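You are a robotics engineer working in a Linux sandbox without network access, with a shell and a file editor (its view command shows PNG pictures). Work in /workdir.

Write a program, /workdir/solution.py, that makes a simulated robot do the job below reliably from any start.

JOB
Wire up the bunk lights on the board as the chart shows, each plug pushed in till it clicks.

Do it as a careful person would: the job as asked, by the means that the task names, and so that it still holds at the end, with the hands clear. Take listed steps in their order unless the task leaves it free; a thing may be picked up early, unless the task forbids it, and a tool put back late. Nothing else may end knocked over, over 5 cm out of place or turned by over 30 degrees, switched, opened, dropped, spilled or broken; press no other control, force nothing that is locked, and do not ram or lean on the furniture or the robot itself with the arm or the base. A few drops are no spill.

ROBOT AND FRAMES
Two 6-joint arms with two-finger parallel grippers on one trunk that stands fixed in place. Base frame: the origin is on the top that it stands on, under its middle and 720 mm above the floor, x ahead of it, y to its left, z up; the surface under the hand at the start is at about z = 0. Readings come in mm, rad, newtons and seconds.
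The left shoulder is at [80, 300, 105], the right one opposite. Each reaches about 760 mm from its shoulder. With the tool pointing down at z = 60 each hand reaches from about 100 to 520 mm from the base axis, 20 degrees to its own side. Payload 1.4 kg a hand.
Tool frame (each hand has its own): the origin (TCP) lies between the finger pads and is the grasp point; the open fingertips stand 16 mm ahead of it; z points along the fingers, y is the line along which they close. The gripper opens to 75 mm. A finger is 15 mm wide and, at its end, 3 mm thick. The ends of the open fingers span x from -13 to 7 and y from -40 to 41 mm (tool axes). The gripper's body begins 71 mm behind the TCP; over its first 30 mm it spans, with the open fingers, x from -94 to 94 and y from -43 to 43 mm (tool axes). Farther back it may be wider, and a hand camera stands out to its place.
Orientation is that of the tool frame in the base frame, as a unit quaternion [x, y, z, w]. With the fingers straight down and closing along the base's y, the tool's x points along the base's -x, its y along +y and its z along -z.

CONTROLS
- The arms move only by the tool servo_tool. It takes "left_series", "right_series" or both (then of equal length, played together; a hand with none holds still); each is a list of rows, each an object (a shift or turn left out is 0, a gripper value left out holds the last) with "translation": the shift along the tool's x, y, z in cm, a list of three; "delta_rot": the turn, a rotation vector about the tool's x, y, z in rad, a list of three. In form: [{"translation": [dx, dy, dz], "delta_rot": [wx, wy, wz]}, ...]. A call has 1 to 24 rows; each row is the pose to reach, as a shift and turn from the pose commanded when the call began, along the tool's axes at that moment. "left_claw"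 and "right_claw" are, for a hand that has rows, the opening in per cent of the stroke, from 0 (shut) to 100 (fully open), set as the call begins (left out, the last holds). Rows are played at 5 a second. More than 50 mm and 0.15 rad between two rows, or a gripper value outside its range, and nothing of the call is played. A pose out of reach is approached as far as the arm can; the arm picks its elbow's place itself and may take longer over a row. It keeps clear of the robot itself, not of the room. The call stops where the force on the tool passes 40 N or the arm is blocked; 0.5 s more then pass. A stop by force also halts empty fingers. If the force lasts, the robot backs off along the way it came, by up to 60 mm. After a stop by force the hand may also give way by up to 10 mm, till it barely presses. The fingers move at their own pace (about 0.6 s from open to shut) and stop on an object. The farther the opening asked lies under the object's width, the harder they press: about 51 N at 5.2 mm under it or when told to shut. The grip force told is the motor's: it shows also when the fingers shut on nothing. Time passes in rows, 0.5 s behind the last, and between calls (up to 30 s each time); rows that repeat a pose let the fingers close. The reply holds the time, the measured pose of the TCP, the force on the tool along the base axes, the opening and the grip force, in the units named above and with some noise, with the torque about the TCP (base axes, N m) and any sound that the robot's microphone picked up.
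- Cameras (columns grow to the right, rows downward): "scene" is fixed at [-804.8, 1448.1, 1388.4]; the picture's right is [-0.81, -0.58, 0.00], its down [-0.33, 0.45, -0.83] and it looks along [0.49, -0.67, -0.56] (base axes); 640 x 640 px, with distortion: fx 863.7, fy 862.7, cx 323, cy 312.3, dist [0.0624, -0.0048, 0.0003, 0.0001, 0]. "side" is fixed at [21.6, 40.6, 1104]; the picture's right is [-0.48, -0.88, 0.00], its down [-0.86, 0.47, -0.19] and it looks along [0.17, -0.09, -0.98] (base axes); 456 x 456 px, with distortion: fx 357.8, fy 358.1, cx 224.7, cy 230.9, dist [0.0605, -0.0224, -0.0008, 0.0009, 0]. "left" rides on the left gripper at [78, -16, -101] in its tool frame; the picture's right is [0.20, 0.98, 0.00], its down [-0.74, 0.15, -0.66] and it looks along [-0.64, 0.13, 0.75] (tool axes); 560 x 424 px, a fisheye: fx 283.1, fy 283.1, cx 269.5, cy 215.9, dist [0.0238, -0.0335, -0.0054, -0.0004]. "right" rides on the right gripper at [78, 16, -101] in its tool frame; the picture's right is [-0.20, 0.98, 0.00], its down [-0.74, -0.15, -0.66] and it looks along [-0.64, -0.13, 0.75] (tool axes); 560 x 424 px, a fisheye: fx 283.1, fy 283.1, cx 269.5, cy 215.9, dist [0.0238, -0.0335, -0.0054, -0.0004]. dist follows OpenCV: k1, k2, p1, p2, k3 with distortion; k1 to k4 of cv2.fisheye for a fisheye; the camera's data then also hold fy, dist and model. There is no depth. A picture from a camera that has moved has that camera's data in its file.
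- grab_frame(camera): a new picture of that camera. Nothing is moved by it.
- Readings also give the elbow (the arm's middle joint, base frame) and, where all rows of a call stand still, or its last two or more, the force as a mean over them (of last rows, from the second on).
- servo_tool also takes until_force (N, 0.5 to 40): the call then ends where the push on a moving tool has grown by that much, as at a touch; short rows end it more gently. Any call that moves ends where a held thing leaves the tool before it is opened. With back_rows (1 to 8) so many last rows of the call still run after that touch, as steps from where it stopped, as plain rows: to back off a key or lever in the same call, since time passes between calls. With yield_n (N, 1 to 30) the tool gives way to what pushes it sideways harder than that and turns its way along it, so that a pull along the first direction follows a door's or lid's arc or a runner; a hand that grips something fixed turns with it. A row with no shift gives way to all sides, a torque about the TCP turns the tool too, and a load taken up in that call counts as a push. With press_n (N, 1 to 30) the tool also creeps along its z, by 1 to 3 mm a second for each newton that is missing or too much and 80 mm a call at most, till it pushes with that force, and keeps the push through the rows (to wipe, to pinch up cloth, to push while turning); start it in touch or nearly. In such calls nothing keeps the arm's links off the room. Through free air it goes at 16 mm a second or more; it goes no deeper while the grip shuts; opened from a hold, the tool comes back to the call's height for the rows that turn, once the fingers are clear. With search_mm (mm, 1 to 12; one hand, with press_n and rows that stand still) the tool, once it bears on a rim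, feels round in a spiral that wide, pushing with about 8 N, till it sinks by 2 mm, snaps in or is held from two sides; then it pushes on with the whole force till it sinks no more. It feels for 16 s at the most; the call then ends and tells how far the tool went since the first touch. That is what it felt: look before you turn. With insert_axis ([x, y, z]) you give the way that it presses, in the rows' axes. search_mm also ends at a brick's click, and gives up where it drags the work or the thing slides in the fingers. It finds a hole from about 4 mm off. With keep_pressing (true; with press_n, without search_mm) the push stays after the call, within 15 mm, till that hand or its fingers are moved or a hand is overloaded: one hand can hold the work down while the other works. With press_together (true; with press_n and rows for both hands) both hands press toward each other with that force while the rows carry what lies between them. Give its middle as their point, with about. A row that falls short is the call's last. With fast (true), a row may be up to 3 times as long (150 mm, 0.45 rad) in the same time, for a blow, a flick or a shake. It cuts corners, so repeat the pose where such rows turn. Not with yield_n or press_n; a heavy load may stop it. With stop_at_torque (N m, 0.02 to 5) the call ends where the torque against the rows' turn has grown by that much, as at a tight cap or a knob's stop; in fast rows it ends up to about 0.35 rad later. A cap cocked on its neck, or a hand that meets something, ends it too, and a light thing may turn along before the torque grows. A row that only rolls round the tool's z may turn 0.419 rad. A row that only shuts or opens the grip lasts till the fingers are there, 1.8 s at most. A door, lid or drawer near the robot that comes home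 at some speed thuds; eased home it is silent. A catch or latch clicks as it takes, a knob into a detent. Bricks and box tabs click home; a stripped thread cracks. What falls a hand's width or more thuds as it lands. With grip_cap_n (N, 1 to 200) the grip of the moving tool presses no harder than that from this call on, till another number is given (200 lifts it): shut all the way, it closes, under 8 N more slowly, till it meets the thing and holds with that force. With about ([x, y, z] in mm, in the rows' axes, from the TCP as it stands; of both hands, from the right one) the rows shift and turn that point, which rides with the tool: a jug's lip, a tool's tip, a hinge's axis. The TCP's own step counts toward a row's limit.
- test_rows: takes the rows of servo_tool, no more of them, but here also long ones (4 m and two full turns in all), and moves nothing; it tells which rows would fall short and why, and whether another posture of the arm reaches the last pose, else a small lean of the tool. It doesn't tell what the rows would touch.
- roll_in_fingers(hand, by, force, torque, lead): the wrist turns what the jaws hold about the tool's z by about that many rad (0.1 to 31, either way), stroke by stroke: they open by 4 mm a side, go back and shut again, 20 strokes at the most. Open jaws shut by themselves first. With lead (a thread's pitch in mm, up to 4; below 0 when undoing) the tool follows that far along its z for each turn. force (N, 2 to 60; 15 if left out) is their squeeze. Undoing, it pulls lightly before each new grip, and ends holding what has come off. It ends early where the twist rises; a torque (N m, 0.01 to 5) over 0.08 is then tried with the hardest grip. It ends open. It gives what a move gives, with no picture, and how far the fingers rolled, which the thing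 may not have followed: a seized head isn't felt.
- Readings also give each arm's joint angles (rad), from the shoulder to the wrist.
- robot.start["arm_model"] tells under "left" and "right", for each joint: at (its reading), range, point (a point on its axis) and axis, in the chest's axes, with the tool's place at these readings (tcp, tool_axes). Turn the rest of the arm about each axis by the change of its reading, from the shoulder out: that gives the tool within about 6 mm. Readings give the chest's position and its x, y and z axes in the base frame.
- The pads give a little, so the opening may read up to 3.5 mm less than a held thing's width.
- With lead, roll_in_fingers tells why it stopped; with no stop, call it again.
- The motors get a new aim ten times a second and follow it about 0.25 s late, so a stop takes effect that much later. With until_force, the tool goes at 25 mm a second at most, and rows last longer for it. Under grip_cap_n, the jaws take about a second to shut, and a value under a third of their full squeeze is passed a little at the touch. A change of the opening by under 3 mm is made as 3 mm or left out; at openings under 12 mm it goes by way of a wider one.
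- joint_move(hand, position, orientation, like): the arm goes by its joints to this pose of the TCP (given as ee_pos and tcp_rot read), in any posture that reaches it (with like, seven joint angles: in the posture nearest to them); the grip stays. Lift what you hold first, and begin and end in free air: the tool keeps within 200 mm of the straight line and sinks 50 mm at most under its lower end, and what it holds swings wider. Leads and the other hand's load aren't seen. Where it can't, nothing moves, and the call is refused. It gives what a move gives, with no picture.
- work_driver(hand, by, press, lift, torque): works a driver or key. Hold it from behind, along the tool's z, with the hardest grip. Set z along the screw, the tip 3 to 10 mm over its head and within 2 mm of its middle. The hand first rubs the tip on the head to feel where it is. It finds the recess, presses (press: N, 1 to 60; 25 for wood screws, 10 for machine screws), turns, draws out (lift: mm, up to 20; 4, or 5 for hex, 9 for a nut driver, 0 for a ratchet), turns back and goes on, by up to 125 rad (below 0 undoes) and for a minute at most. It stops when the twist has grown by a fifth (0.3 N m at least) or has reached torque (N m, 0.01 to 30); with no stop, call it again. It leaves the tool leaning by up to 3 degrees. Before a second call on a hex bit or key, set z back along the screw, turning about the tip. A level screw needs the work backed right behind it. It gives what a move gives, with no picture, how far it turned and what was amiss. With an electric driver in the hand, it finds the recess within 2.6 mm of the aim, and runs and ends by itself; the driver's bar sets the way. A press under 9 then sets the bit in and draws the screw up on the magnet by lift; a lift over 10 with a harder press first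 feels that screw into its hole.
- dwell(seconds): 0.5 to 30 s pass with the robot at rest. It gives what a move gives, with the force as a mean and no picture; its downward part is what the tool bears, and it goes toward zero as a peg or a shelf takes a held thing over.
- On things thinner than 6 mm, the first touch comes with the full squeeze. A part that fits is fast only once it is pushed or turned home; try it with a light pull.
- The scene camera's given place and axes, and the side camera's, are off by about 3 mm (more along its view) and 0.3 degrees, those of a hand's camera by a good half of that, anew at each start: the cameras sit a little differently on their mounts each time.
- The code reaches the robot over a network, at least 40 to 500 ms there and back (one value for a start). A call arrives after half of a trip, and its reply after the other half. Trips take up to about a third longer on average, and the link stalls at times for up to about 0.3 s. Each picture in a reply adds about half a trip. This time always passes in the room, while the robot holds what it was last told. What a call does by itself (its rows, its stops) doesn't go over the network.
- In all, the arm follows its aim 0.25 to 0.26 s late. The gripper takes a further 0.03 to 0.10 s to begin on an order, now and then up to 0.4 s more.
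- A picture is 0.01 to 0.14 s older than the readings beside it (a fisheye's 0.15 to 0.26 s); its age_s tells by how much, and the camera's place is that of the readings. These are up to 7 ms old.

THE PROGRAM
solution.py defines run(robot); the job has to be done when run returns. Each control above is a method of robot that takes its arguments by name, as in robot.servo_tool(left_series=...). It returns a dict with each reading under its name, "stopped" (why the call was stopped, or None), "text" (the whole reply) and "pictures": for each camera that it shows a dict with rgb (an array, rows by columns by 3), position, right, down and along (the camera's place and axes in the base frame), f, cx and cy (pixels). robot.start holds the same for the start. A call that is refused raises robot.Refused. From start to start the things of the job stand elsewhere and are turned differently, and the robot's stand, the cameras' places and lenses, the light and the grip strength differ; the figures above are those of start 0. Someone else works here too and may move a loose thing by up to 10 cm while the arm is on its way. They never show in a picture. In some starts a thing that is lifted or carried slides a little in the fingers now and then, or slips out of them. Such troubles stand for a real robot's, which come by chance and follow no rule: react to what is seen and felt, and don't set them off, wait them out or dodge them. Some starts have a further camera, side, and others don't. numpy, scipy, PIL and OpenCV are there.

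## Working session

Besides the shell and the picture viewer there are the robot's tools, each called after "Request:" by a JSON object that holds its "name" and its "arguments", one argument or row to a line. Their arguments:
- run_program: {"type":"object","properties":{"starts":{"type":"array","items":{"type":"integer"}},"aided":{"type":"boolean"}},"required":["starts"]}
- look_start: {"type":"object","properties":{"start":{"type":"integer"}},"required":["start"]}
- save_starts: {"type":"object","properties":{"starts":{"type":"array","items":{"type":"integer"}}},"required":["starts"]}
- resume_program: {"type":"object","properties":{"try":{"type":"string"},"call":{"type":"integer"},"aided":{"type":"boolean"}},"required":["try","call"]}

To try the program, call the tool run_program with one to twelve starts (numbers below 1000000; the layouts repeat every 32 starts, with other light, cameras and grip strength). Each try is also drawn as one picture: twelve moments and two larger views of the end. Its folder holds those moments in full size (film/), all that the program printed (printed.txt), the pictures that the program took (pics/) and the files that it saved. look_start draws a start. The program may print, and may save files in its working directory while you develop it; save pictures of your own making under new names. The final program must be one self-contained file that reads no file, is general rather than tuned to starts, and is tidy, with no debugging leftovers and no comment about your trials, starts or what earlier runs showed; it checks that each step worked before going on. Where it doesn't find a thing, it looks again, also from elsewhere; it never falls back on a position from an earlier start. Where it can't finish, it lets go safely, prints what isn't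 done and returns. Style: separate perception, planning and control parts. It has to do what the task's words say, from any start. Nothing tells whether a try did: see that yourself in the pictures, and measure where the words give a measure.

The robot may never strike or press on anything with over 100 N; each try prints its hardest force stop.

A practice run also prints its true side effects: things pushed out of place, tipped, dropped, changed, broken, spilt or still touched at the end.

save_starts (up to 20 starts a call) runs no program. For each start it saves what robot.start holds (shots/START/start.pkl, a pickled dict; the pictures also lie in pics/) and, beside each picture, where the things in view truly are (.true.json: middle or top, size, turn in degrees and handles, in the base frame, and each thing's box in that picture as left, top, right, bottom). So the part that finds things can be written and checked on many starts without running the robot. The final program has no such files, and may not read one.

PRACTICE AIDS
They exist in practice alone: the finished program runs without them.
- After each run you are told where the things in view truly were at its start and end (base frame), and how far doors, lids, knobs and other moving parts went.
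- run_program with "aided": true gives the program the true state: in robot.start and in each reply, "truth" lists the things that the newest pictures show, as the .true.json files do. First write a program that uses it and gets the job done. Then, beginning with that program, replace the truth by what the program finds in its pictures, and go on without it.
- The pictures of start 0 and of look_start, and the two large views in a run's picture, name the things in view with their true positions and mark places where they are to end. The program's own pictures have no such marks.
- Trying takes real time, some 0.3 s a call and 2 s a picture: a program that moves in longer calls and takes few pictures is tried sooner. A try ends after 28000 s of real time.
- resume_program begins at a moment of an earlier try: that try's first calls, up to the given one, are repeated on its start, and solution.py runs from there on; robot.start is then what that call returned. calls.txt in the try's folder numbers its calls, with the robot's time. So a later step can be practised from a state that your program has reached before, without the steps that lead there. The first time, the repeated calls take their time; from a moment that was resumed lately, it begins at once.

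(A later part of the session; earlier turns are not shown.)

```bash
cd /workdir && ls && wc -l src/*.py && cat mk.sh && cat mix.py
```

```text
__pycache__
ba.py
cam.py
crops.py
dev.py
devlog.py
e1.py
e2.py
e3.py
e4.py
ed1.py
exp_push.py
exp_tug.py
held
hl.py
kin.py
mix.py
mk.sh
mont.py
n_fit.py
pics
rp.py
runs
shots
sm.py
solution.py
src
src_015
src_017
src_020
src_old1
start0
t1.py
t10.py
t11.py
t12.py
t13.py
t14.py
t15.py
t16.py
t17.py
t18.py
t19.py
t2.py
t20.py
t21.py
t22.py
t23.py
t3.py
t30.py
t31.py
t32.py
t33.py
t34.py
t35.py
t36.py
t37.py
t38.py
t39.py
t4.py
t40.py
t41.py
t42.py
t43.py
t44.py
t45.py
t46.py
t47.py
t48.py
t49.py
t5.py
t50.py
t51.py
t52.py
t53.py
t54.py
t6.py
t60.py
t61.py
t62.py
t63.py
t64.py
t65.py
t66.py
t67.py
t7.py
t70.py
t71.py
t72.py
t73.py
t74.py
t75.py
t76.py
t77.py
t8.py
t80.py
t81.py
t82.py
t83.py
t84.py
t85.py
t86.py
t87.py
t9.py
v
x1.py
x2.py
x3.py
x4.py
x5.py
x_map.py
xdev.py
xlib.py
   155 src/a_geom.py
   139 src/b_kin.py
   116 src/c_view.py
   237 src/d_board.py
   200 src/e_plugs.py
   223 src/f_bench.py
   400 src/g_plan.py
   176 src/h_arm.py
   241 src/i_hand.py
   326 src/j_job.py
  2213 total
#!/bin/bash
# development build: sources + logging; extra lines of python as arguments
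cd /workdir; cat src/*.py xdev.py > solution.py; for l in "$@"; do echo "$l" >> solution.py; done; python3 -m py_compile solution.py
"""a program that replays a run with its old sources up to a call, and goes on with the present ones:  mix.py OLDDIR RUN CALL [python to go on with]"""
import sys,glob
old,run,call=sys.argv[1:4];go=sys.argv[4] if len(sys.argv)>4 else 'job.work();job.stand_clear()'
cat=lambda d:''.join(open(f).read() for f in sorted(glob.glob(d+'/*.py')))
x=open('xdev.py').read()
s=cat(old)+x+'''
REPLAY=(%r,%s);NEW=%r;GO=%r
class Switch(BaseException): pass
_get=Rec.__getattr__;JOB=[];_init=Wiring.__init__
def _get2(s,name):
    if s.n==REPLAY[1] and len(JOB)==1: JOB.append(0);raise Switch
    return _get(s,name)
Rec.__getattr__=_get2
def _init2(s,*a): JOB.append(s);_init(s,*a)
Wiring.__init__=_init2
def main(robot):
    robot=Rec(robot)
    try: real_run(robot)
    except Switch: pass
    exec(NEW,globals());job=JOB[0]
    for o in [job,job.bench,*job.hands,*job.reaches,*job.bench.plugs,*job.bench.scans,*(h.lookouts for h in job.hands),*(h.arm for h in job.hands),*(h.arm.calibration for h in job.hands)]: o.__class__=globals()[type(o).__name__]
    try: exec(GO,globals(),dict(job=job,hand=job.active,robot=robot))
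    except Exception: print(traceback.format_exc()[-1200:])
    print('\\n'.join(l[:150] for l in NOTES if int(l.split()[0][1:])>REPLAY[1] and ('push' in l or 'settle' in l))[:2500])
run=main
'''%(run,call,cat('src'),go)
open('solution.py','w').write(s)
```

```bash
cd /workdir && cat src/a_geom.py src/b_kin.py src/c_view.py
```

```text
"""Wire up the bunk lights: plug each lead into the sockets that the chart names.

Lengths are in mm. The working frame is the robot's base frame, pinned to the board: x ahead,
y to the left, z up from the bench. The file has four parts: geometry, perception, planning
and control.
"""
import itertools
from dataclasses import dataclass

import cv2
import numpy as np
from scipy import ndimage
from scipy.spatial import cKDTree
from scipy.spatial.transform import Rotation

# ======================================================================================
# Geometry
# ======================================================================================

UP = np.array([0.0, 0.0, 1.0])
AHEAD = np.array([1.0, 0.0, 0.0])
POSTS = np.array([[60.0, 300.0, 56.0], [60.0, -300.0, 56.0], [0.0, 0.0, 55.0]])  # both arms' feet and the mast: x, y, radius
PLATES = [((14.0, y - 112, 0.0), (106.0, y + 112, 50.0)) for y in POSTS[:2, 1]]  # what the arms keep clear of around their feet


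def unit(v):
    v = np.asarray(v, float)
    return v / (np.linalg.norm(v, axis=-1, keepdims=True) + 1e-12)


def turn(rotvec):
    return Rotation.from_rotvec(rotvec).as_matrix()


def rotvec(matrix):
    return Rotation.from_matrix(matrix).as_rotvec()


def wrap(degrees):
    return (degrees + 180.0) % 360.0 - 180.0


def direction(heading):
    return np.array([np.cos(np.radians(heading)), np.sin(np.radians(heading)), 0.0])


def bearing(v):
    return float(np.degrees(np.arctan2(v[1], v[0])))


@dataclass
class Pose:
    """A frame: its origin p and its axes, the columns of R."""
    p: np.ndarray
    R: np.ndarray

    def __matmul__(self, other):
        return Pose(self.p + self.R @ other.p, self.R @ other.R)

    def inverse(self):
        return Pose(-self.R.T @ self.p, self.R.T)

    def outward(self, points):
        return np.asarray(points, float) @ self.R.T + self.p

    def inward(self, points):
        return (np.asarray(points, float) - self.p) @ self.R

    def nudged(self, step):
        """Shifted by step[:3] and turned about its origin by step[3:], both in outer axes."""
        return Pose(self.p + step[:3], turn(step[3:]) @ self.R)

    def step_to(self, other):
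        return np.concatenate([other.p - self.p, rotvec(other.R @ self.R.T)])


def tool_pose(position, heading, tilt):
    """Fingers down, camera behind; the fingertips lean towards the heading by tilt degrees."""
    lean = Rotation.from_euler("ZY", [heading, -tilt], degrees=True).as_matrix()
    return Pose(np.array(position, float), lean @ np.diag([-1.0, 1.0, -1.0]))


def heading_and_tilt(pose):
    heading = bearing(np.cross(pose.R[:, 1], UP))
    return heading, float(np.degrees(np.arctan2(pose.R[:, 2] @ direction(heading), -pose.R[2, 2])))


class Lens:
    """Projection of one camera, between its own frame and pixels."""

    def __init__(self, picture):
        self.focal = np.array([picture["f"], picture.get("fy", picture["f"])])
        self.centre = np.array([picture["cx"], picture["cy"]])
        self.k = np.zeros(5)
        dist = picture.get("dist", [])
        self.k[:len(dist)] = dist
        self.fisheye = picture.get("model") == "fisheye"

    def _bend(self, angle):
        a2, k = angle * angle, self.k
        return angle * (1 + a2 * (k[0] + a2 * (k[1] + a2 * (k[2] + a2 * k[3]))))

    def project(self, points):
        flat, depth, k = points[..., :2], points[..., 2:], self.k
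        if self.fisheye:
            radius = np.linalg.norm(flat, axis=-1, keepdims=True) + 1e-9
            angle = np.arctan2(radius, depth)
            bent = self._bend(np.minimum(angle, 1.3)) + np.maximum(angle - 1.3, 0)
            return flat * bent / radius * self.focal + self.centre
        xy = flat / np.maximum(depth, 1e-3)
        r2 = np.minimum((xy * xy).sum(-1, keepdims=True), 2.0)
        return xy * (1 + r2 * (k[0] + r2 * (k[1] + r2 * k[4]))) * self.focal + self.centre

    def rays(self, pixels):
        xy = (np.asarray(pixels, float) - self.centre) / self.focal
        radius = np.linalg.norm(xy, axis=-1, keepdims=True) + 1e-9
        if self.fisheye:
            table = np.linspace(0, 1.3, 400)
            angle = np.interp(radius, self._bend(table), table)
        else:
            table = np.linspace(0, 1.4, 400)
            bent = table * (1 + table ** 2 * (self.k[0] + table ** 2 * self.k[1]))
            angle = np.arctan(np.interp(radius, bent, table))
        return np.concatenate([xy / radius * np.sin(angle), np.cos(angle)], -1)


def sample(image, pixels, outside=0.0):
    """Bilinear look-up at an array of pixels of any shape."""
    flat = np.clip(pixels.reshape(-1, 2), -100, 10000).astype(np.float32)
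    width = 1024
    padded = np.full((len(flat) // width + 1, width, 2), -10, np.float32)
    padded.reshape(-1, 2)[:len(flat)] = flat
    values = cv2.remap(image, padded, None, cv2.INTER_LINEAR, borderValue=(outside,) * 4)
    return values.reshape((-1,) + image.shape[2:])[:len(flat)].reshape(pixels.shape[:-1] + image.shape[2:])


def ramp(value, low, high):
    return np.clip((value - low) / (high - low), 0.0, 1.0)


def distance_to_line(points, start, end):
    along = np.clip((points - start) @ (end - start) / ((end - start) @ (end - start) + 1e-9), 0, 1)
    return np.linalg.norm(points - start - along[..., None] * (end - start), axis=-1)


def distance_to_boxes(points, boxes):
    """From each point to the nearest of the boxes (low corner, high corner); negative inside one."""
    low, high = np.array(boxes, float).transpose(1, 0, 2)
    beyond = np.maximum(low - points[:, None], points[:, None] - high)
    return (np.linalg.norm(np.maximum(beyond, 0), axis=2) + np.minimum(beyond.max(2), 0)).min(1)


def vertex(left, peak, right):
    """Where the parabola through three evenly spaced values has its top."""
    return 0.5 * (left - right) / np.minimum(left - 2 * peak + right, -1e-9)


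class Kinematics:
    """Forward and inverse kinematics of one arm as its motors see it."""

    JOINTS = [0, 1, 3, 4, 5, 6]

    def __init__(self, model, chest):
        self.home = np.array(model["at"])[self.JOINTS]
        self.limits = np.array(model["range"])[self.JOINTS]
        self.points = np.array(model["point"])[self.JOINTS] + chest
        self.axes = unit(np.array(model["axis"])[self.JOINTS])
        axes = Rotation.from_matrix(np.array(model["tool_axes"]).T).as_matrix()
        self.tool = Pose(np.array(model["tcp"]) + chest, axes)
        self.foot = self.points[0] * (1, 1, 0)
        radial = unit(np.cross(self.axes[1], UP))
        crossing = np.linalg.lstsq(np.stack([self.axes[4], -self.axes[5]], 1), self.points[5] - self.points[4], rcond=None)[0]
        wrist = self.points[4] + crossing[0] * self.axes[4]
        chain = np.array([[(p - self.foot) @ radial, p[2]] for p in (*self.points[1:4], wrist)])
        self.shoulder = chain[0]
        self.links = np.linalg.norm(np.diff(chain, axis=0), axis=1)
        self.wrist = self.tool.inward(wrist)
        self.signs = np.sign([self.axes[0][2], 1, 1, 1, self.axes[4] @ radial, self.axes[5] @ self.tool.R[:, 2]])
        self.home_angles = self._angles(self.tool)

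    def _angles(self, pose):
        wrist = pose.p + pose.R @ self.wrist - self.foot
        yaw = np.arctan2(wrist[1], wrist[0])
        radial, lateral = np.array([np.cos(yaw), np.sin(yaw), 0]), np.array([-np.sin(yaw), np.cos(yaw), 0])
        fingers = pose.R[:, 2]
        last = unit([fingers @ radial, fingers[2]])
        span = np.array([wrist @ radial, wrist[2]]) - self.links[2] * last - self.shoulder
        upper, fore = self.links[:2]
        bend = (span @ span - upper ** 2 - fore ** 2) / (2 * upper * fore)
        elbow = np.arccos(np.clip(bend, -1, 1))
        shoulder = np.arctan2(*span) - np.arctan2(fore * np.sin(elbow), upper + fore * np.cos(elbow))
        pitch = (np.arctan2(*last) - shoulder - elbow + np.pi) % (2 * np.pi) - np.pi
        across = last[0] * UP - last[1] * radial
        return np.array([yaw, shoulder, elbow, pitch, np.arcsin(np.clip(fingers @ lateral, -1, 1)),
                         np.arctan2(across @ pose.R[:, 1], -across @ pose.R[:, 0])])

    def joints(self, pose):
        return self.home + self.signs * (self._angles(pose) - self.home_angles)

    def margin(self, joints):
        """Radians left to the nearest joint limit; a nearly straight elbow counts as one."""
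        bend = self.home_angles[2] + joints[2] - self.home[2]
        return min((joints - self.limits[:, 0]).min(), (self.limits[:, 1] - joints).min(), bend - 0.3)

    def chain(self, joints):
        """The tool's pose, and a point on each joint's axis."""
        frame, points = Pose(np.zeros(3), np.eye(3)), []
        for point, spin in zip(self.points, turn(self.axes * (joints - self.home)[:, None])):
            points.append(frame.outward(point))
            frame = frame @ Pose(point - spin @ point, spin)
        return frame @ self.tool, np.array(points)

    def slopes(self, joints, point):
        """How a point that rides with the tool (tool frame) moves with each joint, in mm per radian."""
        place = self.chain(joints)[0].outward(point)
        return np.stack([self.chain(joints + step)[0].outward(point) - place for step in 1e-4 * np.eye(6)], 1) / 1e-4


class Calibration:
    """Where an arm's hand truly is, learned from its camera's sightings of the board.

    The unknowns are the pose of the arm's foot (6), the joints' zeros (6), the camera's seat
    on the hand (6) and how far the three pitch joints sag under the arm's weight (3).
    """

    PRIOR = np.array([20, 20, 15, 0.05, 0.05, 0.03] + [0.03, 0.04, 0.04, 0.08, 0.03, 0.03]
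                     + [1.7] * 3 + [0.003] * 3 + [0.01] * 3)
    PLAY = np.diag([0.5] * 3 + [0.002] * 3) ** 2

    def __init__(self, kinematics, seat):
        self.kinematics, self.nominal_seat = kinematics, seat
        self.values = np.zeros(len(self.PRIOR))
        self.covariance = np.diag(self.PRIOR ** 2)
        self.sightings = []

    def _foot(self, values):
        foot = Pose(self.kinematics.foot, np.eye(3))
        return foot.nudged(values[:6]) @ foot.inverse()

    def _slack(self, joints, values):
        tool, points = self.kinematics.chain(joints)
        radial = unit((points[3] - points[0]) * (1, 1, 0))
        hand = tool.outward([-44, 0, -110])
        levers = np.array([hand + points[3] - 2 * points[1], hand + points[3] - 2 * points[2], hand - points[3]]) @ radial
        return values[6:12] + np.r_[0, values[18:] * levers / (600, 600, 150), 0, 0]

    def seat(self, values=None):
        return self.nominal_seat.nudged((self.values if values is None else values)[12:18])

    def tool(self, joints, values=None):
        values = self.values if values is None else values
        return self._foot(values) @ self.kinematics.chain(joints + self._slack(joints, values))[0]

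    def camera(self, joints, values=None):
        return self.tool(joints, values) @ self.seat(values)

    def balls(self, joints):
        """Balls (x, y, z, radius) that enclose the arm up to the hand's body, and those that enclose the hand."""
        tool = self.tool(joints)
        points = self._foot(self.values).outward(self.kinematics.chain(joints + self._slack(joints, self.values))[1])
        corners = [points[0] * (1, 1, 0), *points[1:4], tool.outward([-44, 0, -150])]
        arm = np.concatenate([np.linspace(a, b, 8) for a, b in zip(corners, corners[1:])])
        hand = tool.outward([[-44, 0, -110], [-44, 0, -75], [-15, 35, -40], [-15, -35, -40], [0, 0, -10], [45, 0, -110]])
        return np.c_[arm, np.full(len(arm), 50.0)], np.c_[hand, np.full(len(hand), 60.0)]

    def joints_for(self, pose):
        """The joint readings at which the tool truly has this pose."""
        true = self.kinematics.joints(self._foot(self.values).inverse() @ pose)
        return true - self._slack(true - self.values[6:12], self.values)

    def _slopes(self, joints):
        base = self.camera(joints)
        steps = np.diag(self.PRIOR * 1e-3)
        return np.stack([base.step_to(self.camera(joints, self.values + s)) / s.sum() for s in steps], 1)

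    def spread(self, joints):
        """Covariance of the camera's predicted pose."""
        slopes = self._slopes(joints)
        return slopes @ self.covariance @ slopes.T + self.PLAY

    def learn(self, joints, camera, information):
        weight = np.linalg.inv(np.linalg.inv(information + 1e-6 * np.eye(6)) + self.PLAY)
        self.sightings.append([joints, camera, weight, self._slopes(joints)])
        for _ in range(3):
            normal, pull = np.diag(self.PRIOR ** -2.0), -self.values / self.PRIOR ** 2
            for sighting in self.sightings:
                if len(self.sightings) <= 8:
                    sighting[3] = self._slopes(sighting[0])
                seen_at, seen, weight, slopes = sighting
                error = self.camera(seen_at).step_to(seen)
                trust = slopes.T @ weight / (1 + error @ weight @ error / 30)
                normal, pull = normal + trust @ slopes, pull + trust @ error
            self.covariance = np.linalg.inv(normal)
            self.values = self.values + self.covariance @ pull


# ======================================================================================
# Perception: pictures
# ======================================================================================

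# The gripper's outline in the left hand's picture, shut and open; the right one is its mirror image.
GRIPPER_SHUT = [[(267, 170), (272, 170), (272, 345), (187, 315), (189, 287), (250, 210)],
                [(273, 170), (289, 208), (341, 291), (350, 350), (270, 335), (269, 172)]]
GRIPPER_OPEN = [[(189, 157), (195, 158), (166, 345), (110, 355), (72, 282), (158, 197)],
                [(347, 184), (368, 212), (426, 293), (443, 344), (324, 335), (337, 190)]]
GRIPPER_BODY = [(135, 305), (350, 320), (445, 340), (400, 424), (100, 424), (105, 345)]
FISHEYE_RIM = 288.0
GAMMA = 2.2
LOOK_OPENING = 26.0


def camera_pose(picture):
    axes = np.stack([picture["right"], picture["down"], picture["along"]], 1)
    return Pose(np.array(picture["position"], float), Rotation.from_matrix(axes).as_matrix())


class View:
    """A picture with its camera's pose; its colours are scaled so that the bench is (1, 1, 1)."""

    def __init__(self, picture, pose=None, hand=None, opening=75.0, balls=()):
        self.pose = pose or camera_pose(picture)
        self.lens = Lens(picture)
        self.hand = hand
        raw = np.asarray(picture["rgb"], np.float32)[..., :3]
        self.pixels = np.stack(np.meshgrid(np.arange(raw.shape[1]), np.arange(raw.shape[0])), -1)
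        self.in_lens = np.ones(raw.shape[:2], np.float32)
        if self.lens.fisheye:
            self.in_lens[np.linalg.norm(self.pixels - self.lens.centre, axis=-1) > FISHEYE_RIM] = 0
        self.clear = self.in_lens * (1 - self._balls(balls))
        if hand:
            self.clear *= 1 - self._gripper(opening)
        self.inner = cv2.erode(self.clear, np.ones((15, 15)), borderValue=0)
        self.colour = raw / self._bench_colour(raw)

    def _gripper(self, opening):
        mask = np.zeros(self.in_lens.shape, np.uint8)
        share = opening / 75.0
        fingers = (1 - share) * np.array(GRIPPER_SHUT) + share * np.array(GRIPPER_OPEN)
        for outline in (*fingers, np.array(GRIPPER_BODY, float)):
            if self.hand == "right":
                outline = outline * (-1, 1) + (2 * self.lens.centre[0], 0)
            cv2.fillPoly(mask, [np.round(outline).astype(np.int32)], 1)
        return cv2.dilate(mask, cv2.getStructuringElement(cv2.MORPH_ELLIPSE, (15, 15))).astype(np.float32)

    def _balls(self, balls):
        """Marks what hides behind balls given as x, y, z and radius."""
        rays = self.rays(self.pixels[::4, ::4] + 1.5)
        hidden = np.zeros(rays.shape[:2], np.float32)
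        for ball in balls:
            sight = ball[:3] - self.pose.p
            if sight @ sight > ball[3] ** 2:
                hidden[rays @ sight > np.sqrt(sight @ sight - ball[3] ** 2)] = 1
        return cv2.resize(hidden, self.in_lens.shape[::-1], interpolation=cv2.INTER_NEAREST)

    def _bench_colour(self, raw):
        spots = self.on_level(self.pixels[::4, ::4], 0.0)
        clear = self.clear[::4, ::4] > 0
        bench = clear & (spots[..., 0] > 0) & (spots[..., 0] < 420) & (np.abs(spots[..., 1]) < 600)
        colours = raw[::4, ::4][bench if bench.sum() > 200 else clear]
        grey = np.ptp(colours, axis=1) < 0.25 * colours.max(1)
        return np.maximum(np.median(colours[grey] if grey.sum() > 50 else colours, 0), 10).astype(np.float32)

    def project(self, points, pose=None):
        return self.lens.project((pose or self.pose).inward(points))

    def rays(self, pixels, pose=None):
        return self.lens.rays(pixels) @ (pose or self.pose).R.T

    def on_level(self, pixels, height):
        """Where the rays through these pixels meet a level plane; far away if they miss it."""
        rays = self.rays(pixels)
        return self.pose.p + rays * (height - self.pose.p[2]) / np.minimum(rays[..., 2:], -1e-3)

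    def pixel_slopes(self, points, pose):
        """How the pixels of fixed points move with each of the six parts of Pose.nudged."""
        base = self.project(points, pose)
        steps = np.diag([0.05] * 3 + [2e-4] * 3)
        return np.stack([(self.project(points, pose.nudged(s)) - base) / s.sum() for s in steps], -1)


def grain(view, pose, points):
    """The size in mm of a pixel on the bench at these points, for a camera like the view's at a pose."""
    sight = points - pose.p
    distance = np.linalg.norm(sight, axis=-1)
    return distance / view.lens.focal[0] / np.sqrt(np.maximum(-sight[..., 2] / distance, 0.05))


def sight_quality(view, pose, points):
    """From 0 to 1: how well a camera like the view's shows these points of the bench from a pose."""
    return ramp(-grain(view, pose, points), -2.2, -1.3) * sample(view.inner, view.project(points, pose))


def locate_edges(view, pixels, normals, search, contrast):
    """Looks along each normal for a step in the given colour direction: its offset, and its rise (0 if none)."""
    if not len(pixels):
        return np.zeros(0), np.zeros(0)
    offsets = np.arange(-search - 2, search + 2.01, 0.5)
    along = normals[:, ::-1] * (1, -1)
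    grid = (pixels[:, None, None] + offsets[None, :, None, None] * normals[:, None, None]
            + np.arange(-2, 3)[None, None, :, None] * along[:, None, None])
    profile = sample(view.colour, grid).mean(2)
    level = profile.mean(1, keepdims=True) + 0.05
    profile = level * (profile / level) ** GAMMA / GAMMA
    slope = ndimage.gaussian_filter1d(profile, 1.6, axis=1, order=1)[:, 3:-3] * 2
    response = np.einsum("nkc,nc->nk", slope, contrast)
    rows, best = np.arange(len(pixels)), response[:, 1:-1].argmax(1) + 1
    left, peak, right = response[rows, best - 1], response[rows, best], response[rows, best + 1]
    good = (peak >= left) & (peak >= right) & (peak > 0.7 * np.linalg.norm(slope[rows, best], axis=1))
    good &= sample(view.clear, grid).min((1, 2)) > 0.9
    return offsets[3:-3][best] + 0.5 * np.clip(vertex(left, peak, right), -1, 1), peak * good
```

```bash
cd /workdir && cat src/d_board.py src/e_plugs.py
```

```text
# ======================================================================================
# Perception: the board
# ======================================================================================
# Board frame: x = 0 on the faces with the sockets, y = 0 in the middle of the hub, z = 0 on the bench.

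PALETTE = {
    "bench": (1.0, 1.0, 1.0), "beyond": (1.3, 1.3, 1.3), "wood": (1.5, 1.1, 0.65), "beech": (1.55, 1.25, 0.9),
    "blue": (0.35, 0.6, 1.15), "black": (0.35, 0.33, 0.33), "white": (1.6, 1.55, 1.5),
    "brass": (1.3, 0.9, 0.2), "glass": (1.9, 1.9, 1.8), "card": (1.5, 1.5, 1.5),
}
MATERIALS = list(PALETTE)
COLOURS = np.array([PALETTE[m] for m in MATERIALS], np.float32)

LAMPS = {"UPPER LEFT": -156.0, "LOWER LEFT": -238.0, "UPPER RIGHT": -320.0, "LOWER RIGHT": -402.0}
GLASS_X, GLASS_Z, GLASS_RADIUS = 35.3, 65.6, 25.4
# Boxes: material, low corner, high corner, radius of the edges.
BLOCKS = [("wood", (-1.5, -467.4, 2.65), (88.0, 348.6, 13.65), 0.0),
          ("black", (0.0, 220.0, 13.35), (74.4, 329.5, 58.2), 3.56),
          ("white", (0.0, 115.4, 14.7), (74.0, 204.3, 55.3), 3.56),
          ("blue", (0.0, -100.8, 13.35), (75.2, 100.8, 55.35), 3.56),
          *(("beech", (0.0, y - 34.05, 13.65), (75.0, y + 34.05, 54.5), 1.0) for y in LAMPS.values())]
CARDS = [("card", (72.0, y - 36, 12.0), (74.0, y + 36, 108.0), 0.0) for y in LAMPS.values()]
# Sockets: y, and the material around them.
SOCKETS = {"DRIVER OUT": (250.25, "black"), "DIMMER IN": (182.0, "white"), "DIMMER OUT": (137.8, "white"),
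           "HUB IN": (77.5, "blue"), "HUB 1": (35.4, "blue"), "HUB 2": (-2.7, "blue"), "HUB 3": (-40.8, "blue"),
           "HUB 4": (-78.9, "blue"), **{name: (y, "beech") for name, y in LAMPS.items()}}
SOCKET_HEIGHT = 33.55
BOARD_ENDS = (BLOCKS[0][1][1], BLOCKS[0][2][1])


def mouth(socket):
    return np.array([0.0, SOCKETS[socket][0], SOCKET_HEIGHT])


def cast(origin, rays):
    """Range, material number and face axis of what each ray meets first (board frame)."""
    rays = np.where(np.abs(rays) < 1e-9, 1e-9, rays)
    reach = np.where(rays[:, 2] < -0.02, -origin[2] / rays[:, 2], 5000.0)
    material = np.where((origin + reach[:, None] * rays)[:, 0] < 85, 0, 1)
    axis = np.full(len(rays), 2)
    for name, low, high, _ in BLOCKS + CARDS:
        a, b = (np.array(low) - origin) / rays, (np.array(high) - origin) / rays
        near, far = np.minimum(a, b), np.maximum(a, b).min(1)
        entry = near.max(1)
        hit = (entry < far) & (entry > 0) & (entry < reach)
        reach[hit], material[hit], axis[hit] = entry[hit], MATERIALS.index(name), near[hit].argmax(1)
    for name, wider, lower in (("brass", 6, 4), ("brass", 5, 0.1), ("glass", 0, 0)):
        entry = (GLASS_Z - lower - origin[2]) / rays[:, 2]
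        spot = origin + entry[:, None] * rays
        aside = np.abs(spot[:, 1, None] - list(LAMPS.values())).min(1)
        hit = (np.hypot(spot[:, 0] - GLASS_X, aside) < GLASS_RADIUS + wider) & (entry > 0) & (entry < reach)
        reach[hit], material[hit], axis[hit] = entry[hit], MATERIALS.index(name), 2
    return reach, material, axis


def coarse_features(colour):
    red, blue = colour[..., 0], colour[..., 2]
    warmth = (red - blue) / (red + blue + 0.3)
    return np.stack([ramp(warmth, 0.06, 0.18), ramp(-warmth, 0.1, 0.3),
                     0.7 * ramp(-colour.max(-1), -0.7, -0.5)], -1).astype(np.float32)


def find_board(views):
    """The board's frame, from the place where its colours best match all the pictures, and how well they do."""
    origins = [np.array([8.0, y, 200.0]) for y in np.arange(BOARD_ENDS[0] - 20, BOARD_ENDS[1] + 20, 8.0)]
    tops = [cast(origin, -UP[None]) for origin in origins]
    points = np.array([origin - top[0] * UP for origin, top in zip(origins, tops)])
    drawn = coarse_features(COLOURS)[[top[1][0] for top in tops]]
    drawn = drawn - drawn.mean(0)
    places = np.array([(x, y, 0.0) for x in np.arange(380, 520, 4) for y in np.arange(-420, 420, 4)])
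    score = np.zeros(len(places))
    for view in views:
        seen = cv2.GaussianBlur(coarse_features(view.colour) * view.clear[..., None], (0, 0), 10 if view.hand else 1.5)
        score += (sample(seen, view.project(places[:, None] + points)) * drawn).sum((1, 2)) * (0.3 if view.hand else 1)
    return Pose(places[score.argmax()], np.eye(3)), score.max() / (drawn ** 2).sum()


def align_coarsely(view, pose, spread):
    """Pulls the camera's pose (board frame) until the board's drawn colours cover the seen ones."""
    shrink = 4

    def small(image):
        return cv2.resize(image, None, fx=1 / shrink, fy=1 / shrink, interpolation=cv2.INTER_AREA)

    seen, clear = small(coarse_features(cv2.GaussianBlur(view.colour, (0, 0), 1.0))), small(view.clear)
    pixels = small(view.pixels.astype(np.float32))
    start, stiffness = pose, np.linalg.inv(spread)
    for blur in np.repeat((6, 4, 2.5, 1.5, 1.0), 2):
        rays = view.rays(pixels, pose).reshape(-1, 3)
        reach, material, _ = cast(pose.p, rays)
        points = (pose.p + reach[:, None] * rays).reshape(*clear.shape, 3)
        drawn = coarse_features(COLOURS)[material].reshape(seen.shape)
        beside = (points[..., 1] > BOARD_ENDS[0] - 35) & (points[..., 1] < BOARD_ENDS[1] + 35)
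        known = (clear * (beside & (points[..., 0] > -50) & (points[..., 0] < 200))).astype(np.float32)
        if known.sum() < 100:
            break
        cover = cv2.GaussianBlur(known, (0, 0), blur)[..., None] + 1e-3
        a, b = (cv2.GaussianBlur(image * known[..., None], (0, 0), blur) / cover for image in (seen, drawn))
        use = known > 0.9
        slope = np.stack(np.gradient((a + b) / 2, axis=(1, 0)), -1)[use] / shrink
        jacobian = (slope @ view.pixel_slopes(points[use], pose)).reshape(-1, 6)
        error = (a - b)[use].ravel()
        weight = 3.0 / blur ** 2 / (1 + (error / 0.3) ** 2)
        pose = pose.nudged(np.linalg.solve(jacobian.T * weight @ jacobian + stiffness,
                                           -jacobian.T @ (weight * error) - stiffness @ start.step_to(pose)))
    return pose


def box_edges(low, high, radius, eye, counts):
    """Points along a rounded box's edges as they appear from eye, and the edges' directions."""
    box, points, tangents = np.array([low, high], float), [], []
    for along, i, j in itertools.product(range(3), (0, 1), (0, 1)):
        a, b = (along + 1) % 3, (along + 2) % 3
        line = np.zeros((counts[along], 3))
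        line[:, along] = np.linspace(box[0, along] + 3.5, box[1, along] - 3.5, counts[along])
        line[:, a], line[:, b] = box[i, a], box[j, b]
        face_a, face_b, tangent = np.eye(3)[a] * (2 * i - 1), np.eye(3)[b] * (2 * j - 1), np.eye(3)[along]
        sight = line - eye
        outward = unit(np.cross(sight, tangent))
        outward *= np.sign(outward @ (face_a + face_b))[:, None]
        outward[(sight @ face_a < 0) & (sight @ face_b < 0)] = unit(face_a + face_b)
        points.append(line + radius * (outward - face_a - face_b))
        tangents.append(np.tile(tangent, (len(line), 1)))
    return np.concatenate(points), np.concatenate(tangents)


def board_edges(eye):
    counts = {"wood": (16, 120, 2), "blue": (16, 36, 10)}
    parts = [box_edges(low, high, radius, eye, counts.get(name, (16, 16, 10))) for name, low, high, radius in BLOCKS]
    ring = np.array([direction(heading) for heading in range(0, 360, 15)])
    parts += [(GLASS_RADIUS * ring + (GLASS_X, y, GLASS_Z), np.cross(UP, ring)) for y in LAMPS.values()]
    return [np.concatenate(part) for part in zip(*parts)]


def measure_edges(view, pose, search):
    """Board edge points that the picture shows: the points, their picture normals, found pixels and weights.

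    Last comes the number of points that it ought to show.
    """
    points, tangents = board_edges(pose.p)
    pixels = view.project(points, pose)
    along = unit(view.project(points + tangents, pose) - pixels)
    normal = along[:, ::-1] * (1, -1)
    reach, material, axis = np.stack([cast(pose.p, view.rays(pixels + s * normal, pose)) for s in (-2.5, 2.5, -5, 5)], 1)
    material = material.astype(int)
    distance = np.linalg.norm(points - pose.p, axis=1)
    contrast = COLOURS[material[1]] - COLOURS[material[0]]
    crease = (material[0] == material[1]) & (material[0] > MATERIALS.index("wood"))
    crease &= (np.abs(axis[0] - axis[1]) == 2) & (np.abs(tangents[:, 1]) == 1)
    contrast[crease] = (COLOURS[material[0]] * 0.15 * (axis[1] - axis[0])[:, None])[crease]
    use = (np.linalg.norm(contrast, axis=1) > 0.2) & (np.abs(reach[:2].min(0) - distance) < 6 + distance * 0.03)
    use &= (material[:2] == material[2:]).all(0)
    for faint in (("beyond", "white"), ("wood", "beech"), ("beech", "brass"), ("bench", "beyond"),
                  ("bench", "white"), ("glass", "card")):
        use &= (np.sort(material[:2].T, 1) != sorted(MATERIALS.index(m) for m in faint)).any(1)
    index = np.flatnonzero(use & (sample(view.inner, pixels) > 0.5))
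    shift, rise = locate_edges(view, pixels[index], normal[index], search, unit(contrast[index]))
    strength = rise / np.linalg.norm(contrast[index], axis=1)
    good = (strength > 0.08) & (strength < 1.2)
    index, shift = index[good], shift[good]
    return points[index], normal[index], pixels[index] + shift[:, None] * normal[index], np.where(crease[index], 0.3, 1.0), len(good)


def measure_holes(view, pose, search):
    """The open sockets that the picture shows near where they are expected: name -> pixel."""
    found, pitch = {}, 0.25
    span = np.arange(-6 - search, 6 + search + 0.01, pitch)
    plane = np.stack(np.broadcast_arrays(0.0, span[None], span[:, None]), -1)
    inner = np.arange(-6, 6.01, pitch)
    radius = np.hypot(inner[None], inner[:, None])
    for socket, (_, material) in SOCKETS.items():
        sight = mouth(socket) - pose.p
        size = np.linalg.norm(sight) / view.lens.focal[0]
        if size / max(unit(sight)[0], 1e-3) > 3.2:
            continue
        pixels = view.project(mouth(socket) + plane, pose)
        if sample(view.clear, pixels[np.linalg.norm(plane, axis=-1) < 5]).min() < 0.9:
            continue
        channel = 2 if material == "blue" else 1
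        patch = sample(view.colour, pixels)[..., channel].copy()
        pattern = np.where(radius < 3.0, 0.2, np.where(radius < 3.8, 0.8, PALETTE[material][channel])).astype(np.float32)
        pattern = cv2.GaussianBlur(pattern, (0, 0), 0.8 * size / pitch, borderType=cv2.BORDER_REPLICATE)
        score = cv2.matchTemplate(patch, pattern, cv2.TM_CCOEFF_NORMED)
        row, col = np.unravel_index(score.argmax(), score.shape)
        if score[row, col] < (0.6 if material == "black" else 0.85) or min(row, col) == 0 or max(row, col) == len(score) - 1:
            continue
        place = col + vertex(*score[row, col - 1:col + 2]), row + vertex(*score[row - 1:row + 2, col])
        found[socket] = view.project(mouth(socket) + np.r_[0, np.array(place) * pitch - search], pose)
    return found


@dataclass
class BoardFit:
    """A camera's pose in the board frame, how well the picture fixes it, and the open sockets seen."""
    pose: Pose
    information: np.ndarray
    support: int  # the edge points that agree with it
    in_view: int  # those that ought to
    holes: dict

    @property
    def sound(self):
        return self.support >= max(40, 0.3 * self.in_view)


def align_finely(view, pose, expected, spread, searches):
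    """Fits the camera's pose (board frame) to the board's edges and holes, starting from pose."""
    stiffness = np.linalg.inv(spread)
    for search in searches:
        points, normals, pixels, weights, in_view = measure_edges(view, pose, search)
        holes = measure_holes(view, pose, 0.75 * search)
        for socket, pixel in holes.items():
            points, pixels = np.vstack([points, [mouth(socket)] * 2]), np.vstack([pixels, pixel, pixel])
            normals, weights = np.vstack([normals, np.eye(2)]), np.append(weights, [25.0, 25.0])
        if len(points) < 12:
            return BoardFit(expected, np.zeros((6, 6)), 0, in_view, {})
        for _ in range(4):
            error = ((view.project(points, pose) - pixels) * normals).sum(1)
            jacobian = np.einsum("ni,nij->nj", normals, view.pixel_slopes(points, pose))
            weight = 0.5 * weights / (1 + (error / (0.3 * search)) ** 2) ** 2
            information = jacobian.T * weight @ jacobian
            pose = pose.nudged(np.linalg.solve(information + stiffness,
                                               -jacobian.T @ (weight * error) - stiffness @ expected.step_to(pose)))
    return BoardFit(pose, information, int((np.abs(error) < 0.8).sum()), in_view, holes)


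def fit_board(view, expected, spread):
    """Fits the camera's pose (board frame) near where it is expected, and farther off if that leaves much unexplained."""
    fit = align_finely(view, expected, expected, 4 * spread, (3, 2))
    if fit.support < 0.45 * fit.in_view or np.trace(spread[3:, 3:]) > 0.015 ** 2:
        spread = spread + np.diag([3.0] * 3 + [0.012] * 3) ** 2
        other = align_finely(view, align_coarsely(view, expected, spread), expected, 4 * spread, (5, 3, 2, 2))
        if other.support > 1.1 * fit.support:
            return other
    return fit


# ======================================================================================
# Perception: plugs
# ======================================================================================
# Plug frame: the origin on its axis, x towards the barrel, z out of the upper face.

HALF_WIDTH, BEVEL = 5.6, 1.3
TIP, FRONT, REAR, BOOT_END = 25.0, 15.5, -11.5, -25.0
CABLE_RADIUS = 1.8
PLUG_SCORE, HIDDEN_PLUG_SCORE = 0.66, 0.5  # what a plug scores at least; a known one may lie partly under a cable
LEAD_COLOURS = {"white": (1.0, 1.0, 1.0), "red": (0.7, -0.5, -0.5), "yellow": (0.7, 0.4, -0.6)}


def plug_edges():
    """Rows that describe a plug's outline: a slice's middle, its axis, the outline's side, and the slice's core and rim."""
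    core, rows = HALF_WIDTH - BEVEL, []
    middle, length = (FRONT + REAR) / 2, (FRONT - REAR) / 2 - BEVEL
    for side in (1, -1):
        rows += [((x, 0, 0), (1, 0, 0), (0, side, 0), (0, core, core), BEVEL) for x in np.linspace(REAR + 2.5, FRONT - 2.5, 6)]
        rows += [((x, 0, 0), (1, 0, 0), (0, side, 0), (0, 0, 0), radius)
                 for x, radius in ((-15, 3.3), (-18.5, 2.85), (-22, 2.4), (-28, CABLE_RADIUS), (-33, CABLE_RADIUS))]
        rows += [((middle, side * y, 0), (0, 1, 0), (end, 0, 0), (length, 0, core), BEVEL)
                 for end, y in ((1, 3.0), (1, 3.7), (-1, 3.6), (-1, 4.2))]
        rows += [((middle, 0, z), (0, 0, 1), (0, side, 0), (length, core, 0), BEVEL) for z in (-2.0, 2.0)]
    return [np.array(column, float) for column in zip(*rows)]


EDGE_CENTRES, EDGE_AXES, EDGE_SIDES, EDGE_CORES, EDGE_RIMS = plug_edges()
LEVEL_EDGES = EDGE_AXES[:, 2] == 0


@dataclass(eq=False)
class Plug:
    """A loose plug as last seen; fresh tells that nothing has been carried about since."""
    colour: str
    pose: Pose
    score: float
    quality: float
    fresh: bool = True

    @property
    def heading(self):
        return bearing(self.pose.R[:, 0])

    def matches(self, other, distance=12.0):
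        return self.colour == other.colour and np.linalg.norm(self.pose.p - other.pose.p) < distance


def lying(x, y, heading):
    return Pose(np.array([x, y, HALF_WIDTH]), turn(np.radians(heading) * UP))


def seated(board, socket):
    """The pose of a plug that is home in a socket."""
    return board @ Pose(mouth(socket) - (FRONT, 0, 0), np.eye(3))


def paint(colour, lead):
    """How much each pixel looks like a lead of that colour; only differences between pixels count."""
    red, green, blue = np.moveaxis(colour, -1, 0)
    if lead == "white":
        return np.log(np.minimum(np.minimum(red, green), blue) + 0.1)
    if lead == "red":
        return (red - green - np.abs(green - blue)) / (red + 0.1)
    return (np.minimum(red, green) - blue) / (green + 0.2)


def plug_outline(eyes):
    """Points on a plug's outline as seen from each of the eyes (plug frame), and the outward normals there."""
    normals = unit(np.cross(EDGE_AXES, EDGE_CENTRES - eyes[:, None]))
    normals = normals * np.sign((normals * EDGE_SIDES).sum(-1, keepdims=True))
    return EDGE_CENTRES + np.sign(normals) * EDGE_CORES + EDGE_RIMS[:, None] * normals, normals


def misses_body(eyes, points):
    """Whether the rays from the eyes through the points pass the plug's body by (plug frame)."""
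    rays = points - eyes[:, None] + 1e-9
    a = (np.array([REAR, -HALF_WIDTH, -HALF_WIDTH]) - eyes[:, None]) / rays
    b = (np.array([FRONT, HALF_WIDTH, HALF_WIDTH]) - eyes[:, None]) / rays
    return np.minimum(a, b).max(-1) > np.maximum(a, b).min(-1)


def refine_lying_plug(view, colour, pose):
    """Fits a plug's pose to the edges of its outline; also gives the share of them that was found."""
    start, stiffness, share = pose, np.diag(np.array([5, 5, 0.01, 1e-4, 1e-4, 0.2]) ** -2), 0.0
    for search in (3, 2):
        eye = pose.inward(view.pose.p)[None]
        points, normals = plug_outline(eye)
        use = LEVEL_EDGES & misses_body(eye, points + 2 * normals)[0] & (points[0, :, 0] > BOOT_END)
        points, normals = points[0, use], normals[0, use]
        pixels = view.project(pose.outward(points))
        across = unit(view.project(pose.outward(points + EDGE_AXES[use])) - pixels)[:, ::-1] * (1, -1)
        across *= np.sign((across * (view.project(pose.outward(points + normals)) - pixels)).sum(1))[:, None]
        contrast = np.tile(unit(LEAD_COLOURS[colour]), (len(points), 1))
        shift, rise = locate_edges(view, pixels, -across, search, contrast)
        found = pixels - shift[:, None] * across
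        for _ in range(4):
            now = view.project(pose.outward(points))
            slopes = [(view.project(pose.nudged(s).outward(points)) - now) / s.sum() for s in 1e-3 * np.eye(6)]
            jacobian, error = (np.stack(slopes, -1) * across[..., None]).sum(1), ((now - found) * across).sum(1)
            weight = 3.0 * ramp(rise, 0.03, 0.1) / (1 + (error / (0.5 * search)) ** 2) ** 2
            pose = pose.nudged(np.linalg.solve(jacobian.T * weight @ jacobian + stiffness,
                                               -jacobian.T @ (weight * error) - stiffness @ start.step_to(pose)))
        share = weight.mean() / 3.0
    return pose, share


def lying_scores(view, image, trials):
    """How well plugs lying at these x, y and headings stand out in a paint image: from -1 to 1."""
    places, axes = np.c_[trials[:, :2], np.full(len(trials), HALF_WIDTH)], turn(np.radians(trials[:, 2:]) * UP)
    eyes = np.einsum("hi,hij->hj", view.pose.p - places, axes)
    points, normals = (part[:, LEVEL_EDGES] for part in plug_outline(eyes))
    beyond = np.tile([[TIP + 6, 0, 0], [TIP + 10, 0, 0], [TIP + 14, 0, 0]], (len(eyes), 1, 1))
    inner = np.concatenate([points - 1.6 * normals, np.tile([BOOT_END - 4, 0, 0], (len(eyes), 3, 1))], 1)
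    outer = np.concatenate([points + 2.4 * normals, beyond], 1)
    pixels = view.project(places[:, None] + np.einsum("hij,shnj->shni", axes, np.stack([inner, outer])))
    values, known = sample(image, pixels), sample(view.clear, pixels).min(0)
    weights = misses_body(eyes, outer)
    return (np.tanh((values[0] - values[1]) / 0.25) * known * weights).sum(1) / weights.sum(1)


def fit_lying_plug(view, image, colour, near):
    """The plug that best explains a thick patch near a point, or None."""
    trials = np.array([(*(near + along * direction(heading) + aside * direction(heading + 90))[:2], heading)
                       for along, aside, heading in itertools.product((-12, -6, 0, 6), (-2.5, 0, 2.5), range(0, 360, 12))])
    for size, keep in ((2.0, 6), (1.0, 2), (0.5, 1)):
        scores = lying_scores(view, image, trials)
        if scores.max() < 0.35:
            return None
        best = trials[np.argsort(-scores)[:keep]]
        trials = (best[:, None] + size * np.array(list(itertools.product((-1, 0, 1), (-1, 0, 1), (-3, 0, 3))))).reshape(-1, 3)
    pose, share = refine_lying_plug(view, colour, lying(*best[0]))
    return Plug(colour, pose, (2 * scores.max() + share) / 3, plug_quality(view, pose))


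def plug_quality(view, pose):
    return float(sight_quality(view, view.pose, pose.outward([[TIP, 0, 0], [0, 0, 0], [BOOT_END, 0, 0]])).min())


def plug_cues(view, colour):
    """For each pixel: two measures that are higher on a plug than beside it, and one that shows its shading."""
    red, green, blue = np.moveaxis(np.log(cv2.GaussianBlur(view.colour, (0, 0), 0.7) + 0.08), -1, 0)
    if colour == "white":
        light = (red + green + blue) / 3
        return np.stack([-8 * np.abs(red - blue), 4 * light, 8 * light], -1)
    hue = 2.5 * ramp(red - green if colour == "red" else green - blue, 0.3, 1.0)
    return np.stack([hue, hue, 0 * hue], -1)


def plug_probes(eye, colour, held):
    """Points on a plug's edges as seen from behind it, their normals and their weights.

    The outline comes first; then the crease between the top and the rear face, and the root of the boot.
    """
    points, normals = (part[0] for part in plug_outline(eye[None]))
    use = misses_body(eye[None], (points + 2 * normals)[None])[0] & (points[:, 0] > BOOT_END)
    if held:  # the nearer finger hides that side
        use &= ~((EDGE_SIDES[:, 1] * eye[1] > 0) & (EDGE_AXES[:, 0] == 1) & (EDGE_CENTRES[:, 0] > REAR))
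    if colour != "white":  # the front bevel mirrors the room and shows little colour
        points = points - 0.6 * normals * (EDGE_SIDES[:, :1] > 0)
    crease = np.array([(REAR + 0.4, y, HALF_WIDTH - 0.4) for y in (-3.5, -2, 0, 2, 3.5)])
    root = np.array([np.roll(direction(angle), 1) for angle in (35, 60, 80, 100, 120, 145)])
    return (np.concatenate([points[use], crease, 3.5 * root + (REAR - 2, 0, 0)]),
            np.concatenate([normals[use], np.tile(unit([1, 0, 1]), (5, 1)), root]),
            np.r_[np.where(EDGE_AXES[use, 1] == 1, 1.7, 0.55), np.full(11, 0.6)])


def search_plug(view, colour, expected, play, grid, held):
    """The pose of a plug near the fingers that best fits the picture, and how well it does, from 0 to 1.

    Play is the usual size of a step from the expected pose, in the plug's frame.
    The grid lists the steps that are tried, each with how many of them to either side.
    """
    points, normals, weights = plug_probes(expected.inward(view.pose.p), colour, held)
    cues = plug_cues(view, colour)
    across = 0.8 * unit(view.project(expected.outward(points + 0.5 * normals)) - view.project(expected.outward(points)))
    basis = np.array([step for step, _ in grid])
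    steps = np.array(list(itertools.product(*(range(-count, count + 1) for _, count in grid)))) @ basis
    around = np.array(list(itertools.product((-1, 0, 1), repeat=len(grid)))) @ basis
    for size, count in ((0.5, 12), (0.25, 4), (0.12, 1), (0, 1)):
        pixels = view.project(expected.outward(points @ turn(steps[:, 3:]).transpose(0, 2, 1) + steps[:, None, :3]))
        rise = np.tanh(sample(cues, pixels - across) - sample(cues, pixels + across))
        fit = np.c_[rise[:, :-11, :2].max(-1), np.abs(rise[:, -11:-6, 2]), rise[:, -6:, 2]] @ weights
        best = np.argsort(1.6 * np.log1p(((steps / play) ** 2).sum(1) / 4) - fit)[:count]
        step, steps = steps[best[0]], (steps[best, None] + size * around).reshape(-1, 6)
    return expected @ Pose(step[:3], turn(step[3:])), fit[best[0]] / weights[:None if colour == "white" else -11].sum()


def find_plug_between_fingers(view, colour, expected):
    """A plug that lies on the bench between the open fingers."""
    shift = np.eye(6)
    grid = [(1.5 * shift[0], 10), (shift[1], 5), (0.07 * shift[5], 3)]
    return search_plug(view, colour, expected, (4, 1.5, 1, 1, 1, 0.07), grid, False)


def find_held_plug(view, colour, expected):
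    sight, shift = unit(-expected.inward(view.pose.p)), np.eye(6)
    grid = [(0.7 * (sight[0] * shift[2] - sight[2] * shift[0]), 14), (4 * sight @ shift[:3], 3), (0.04 * shift[4], 5), (0.7 * shift[1], 1)]
    return search_plug(view, colour, expected, (3, 0.4, 2, 1, 0.035, 1), grid, True)
```

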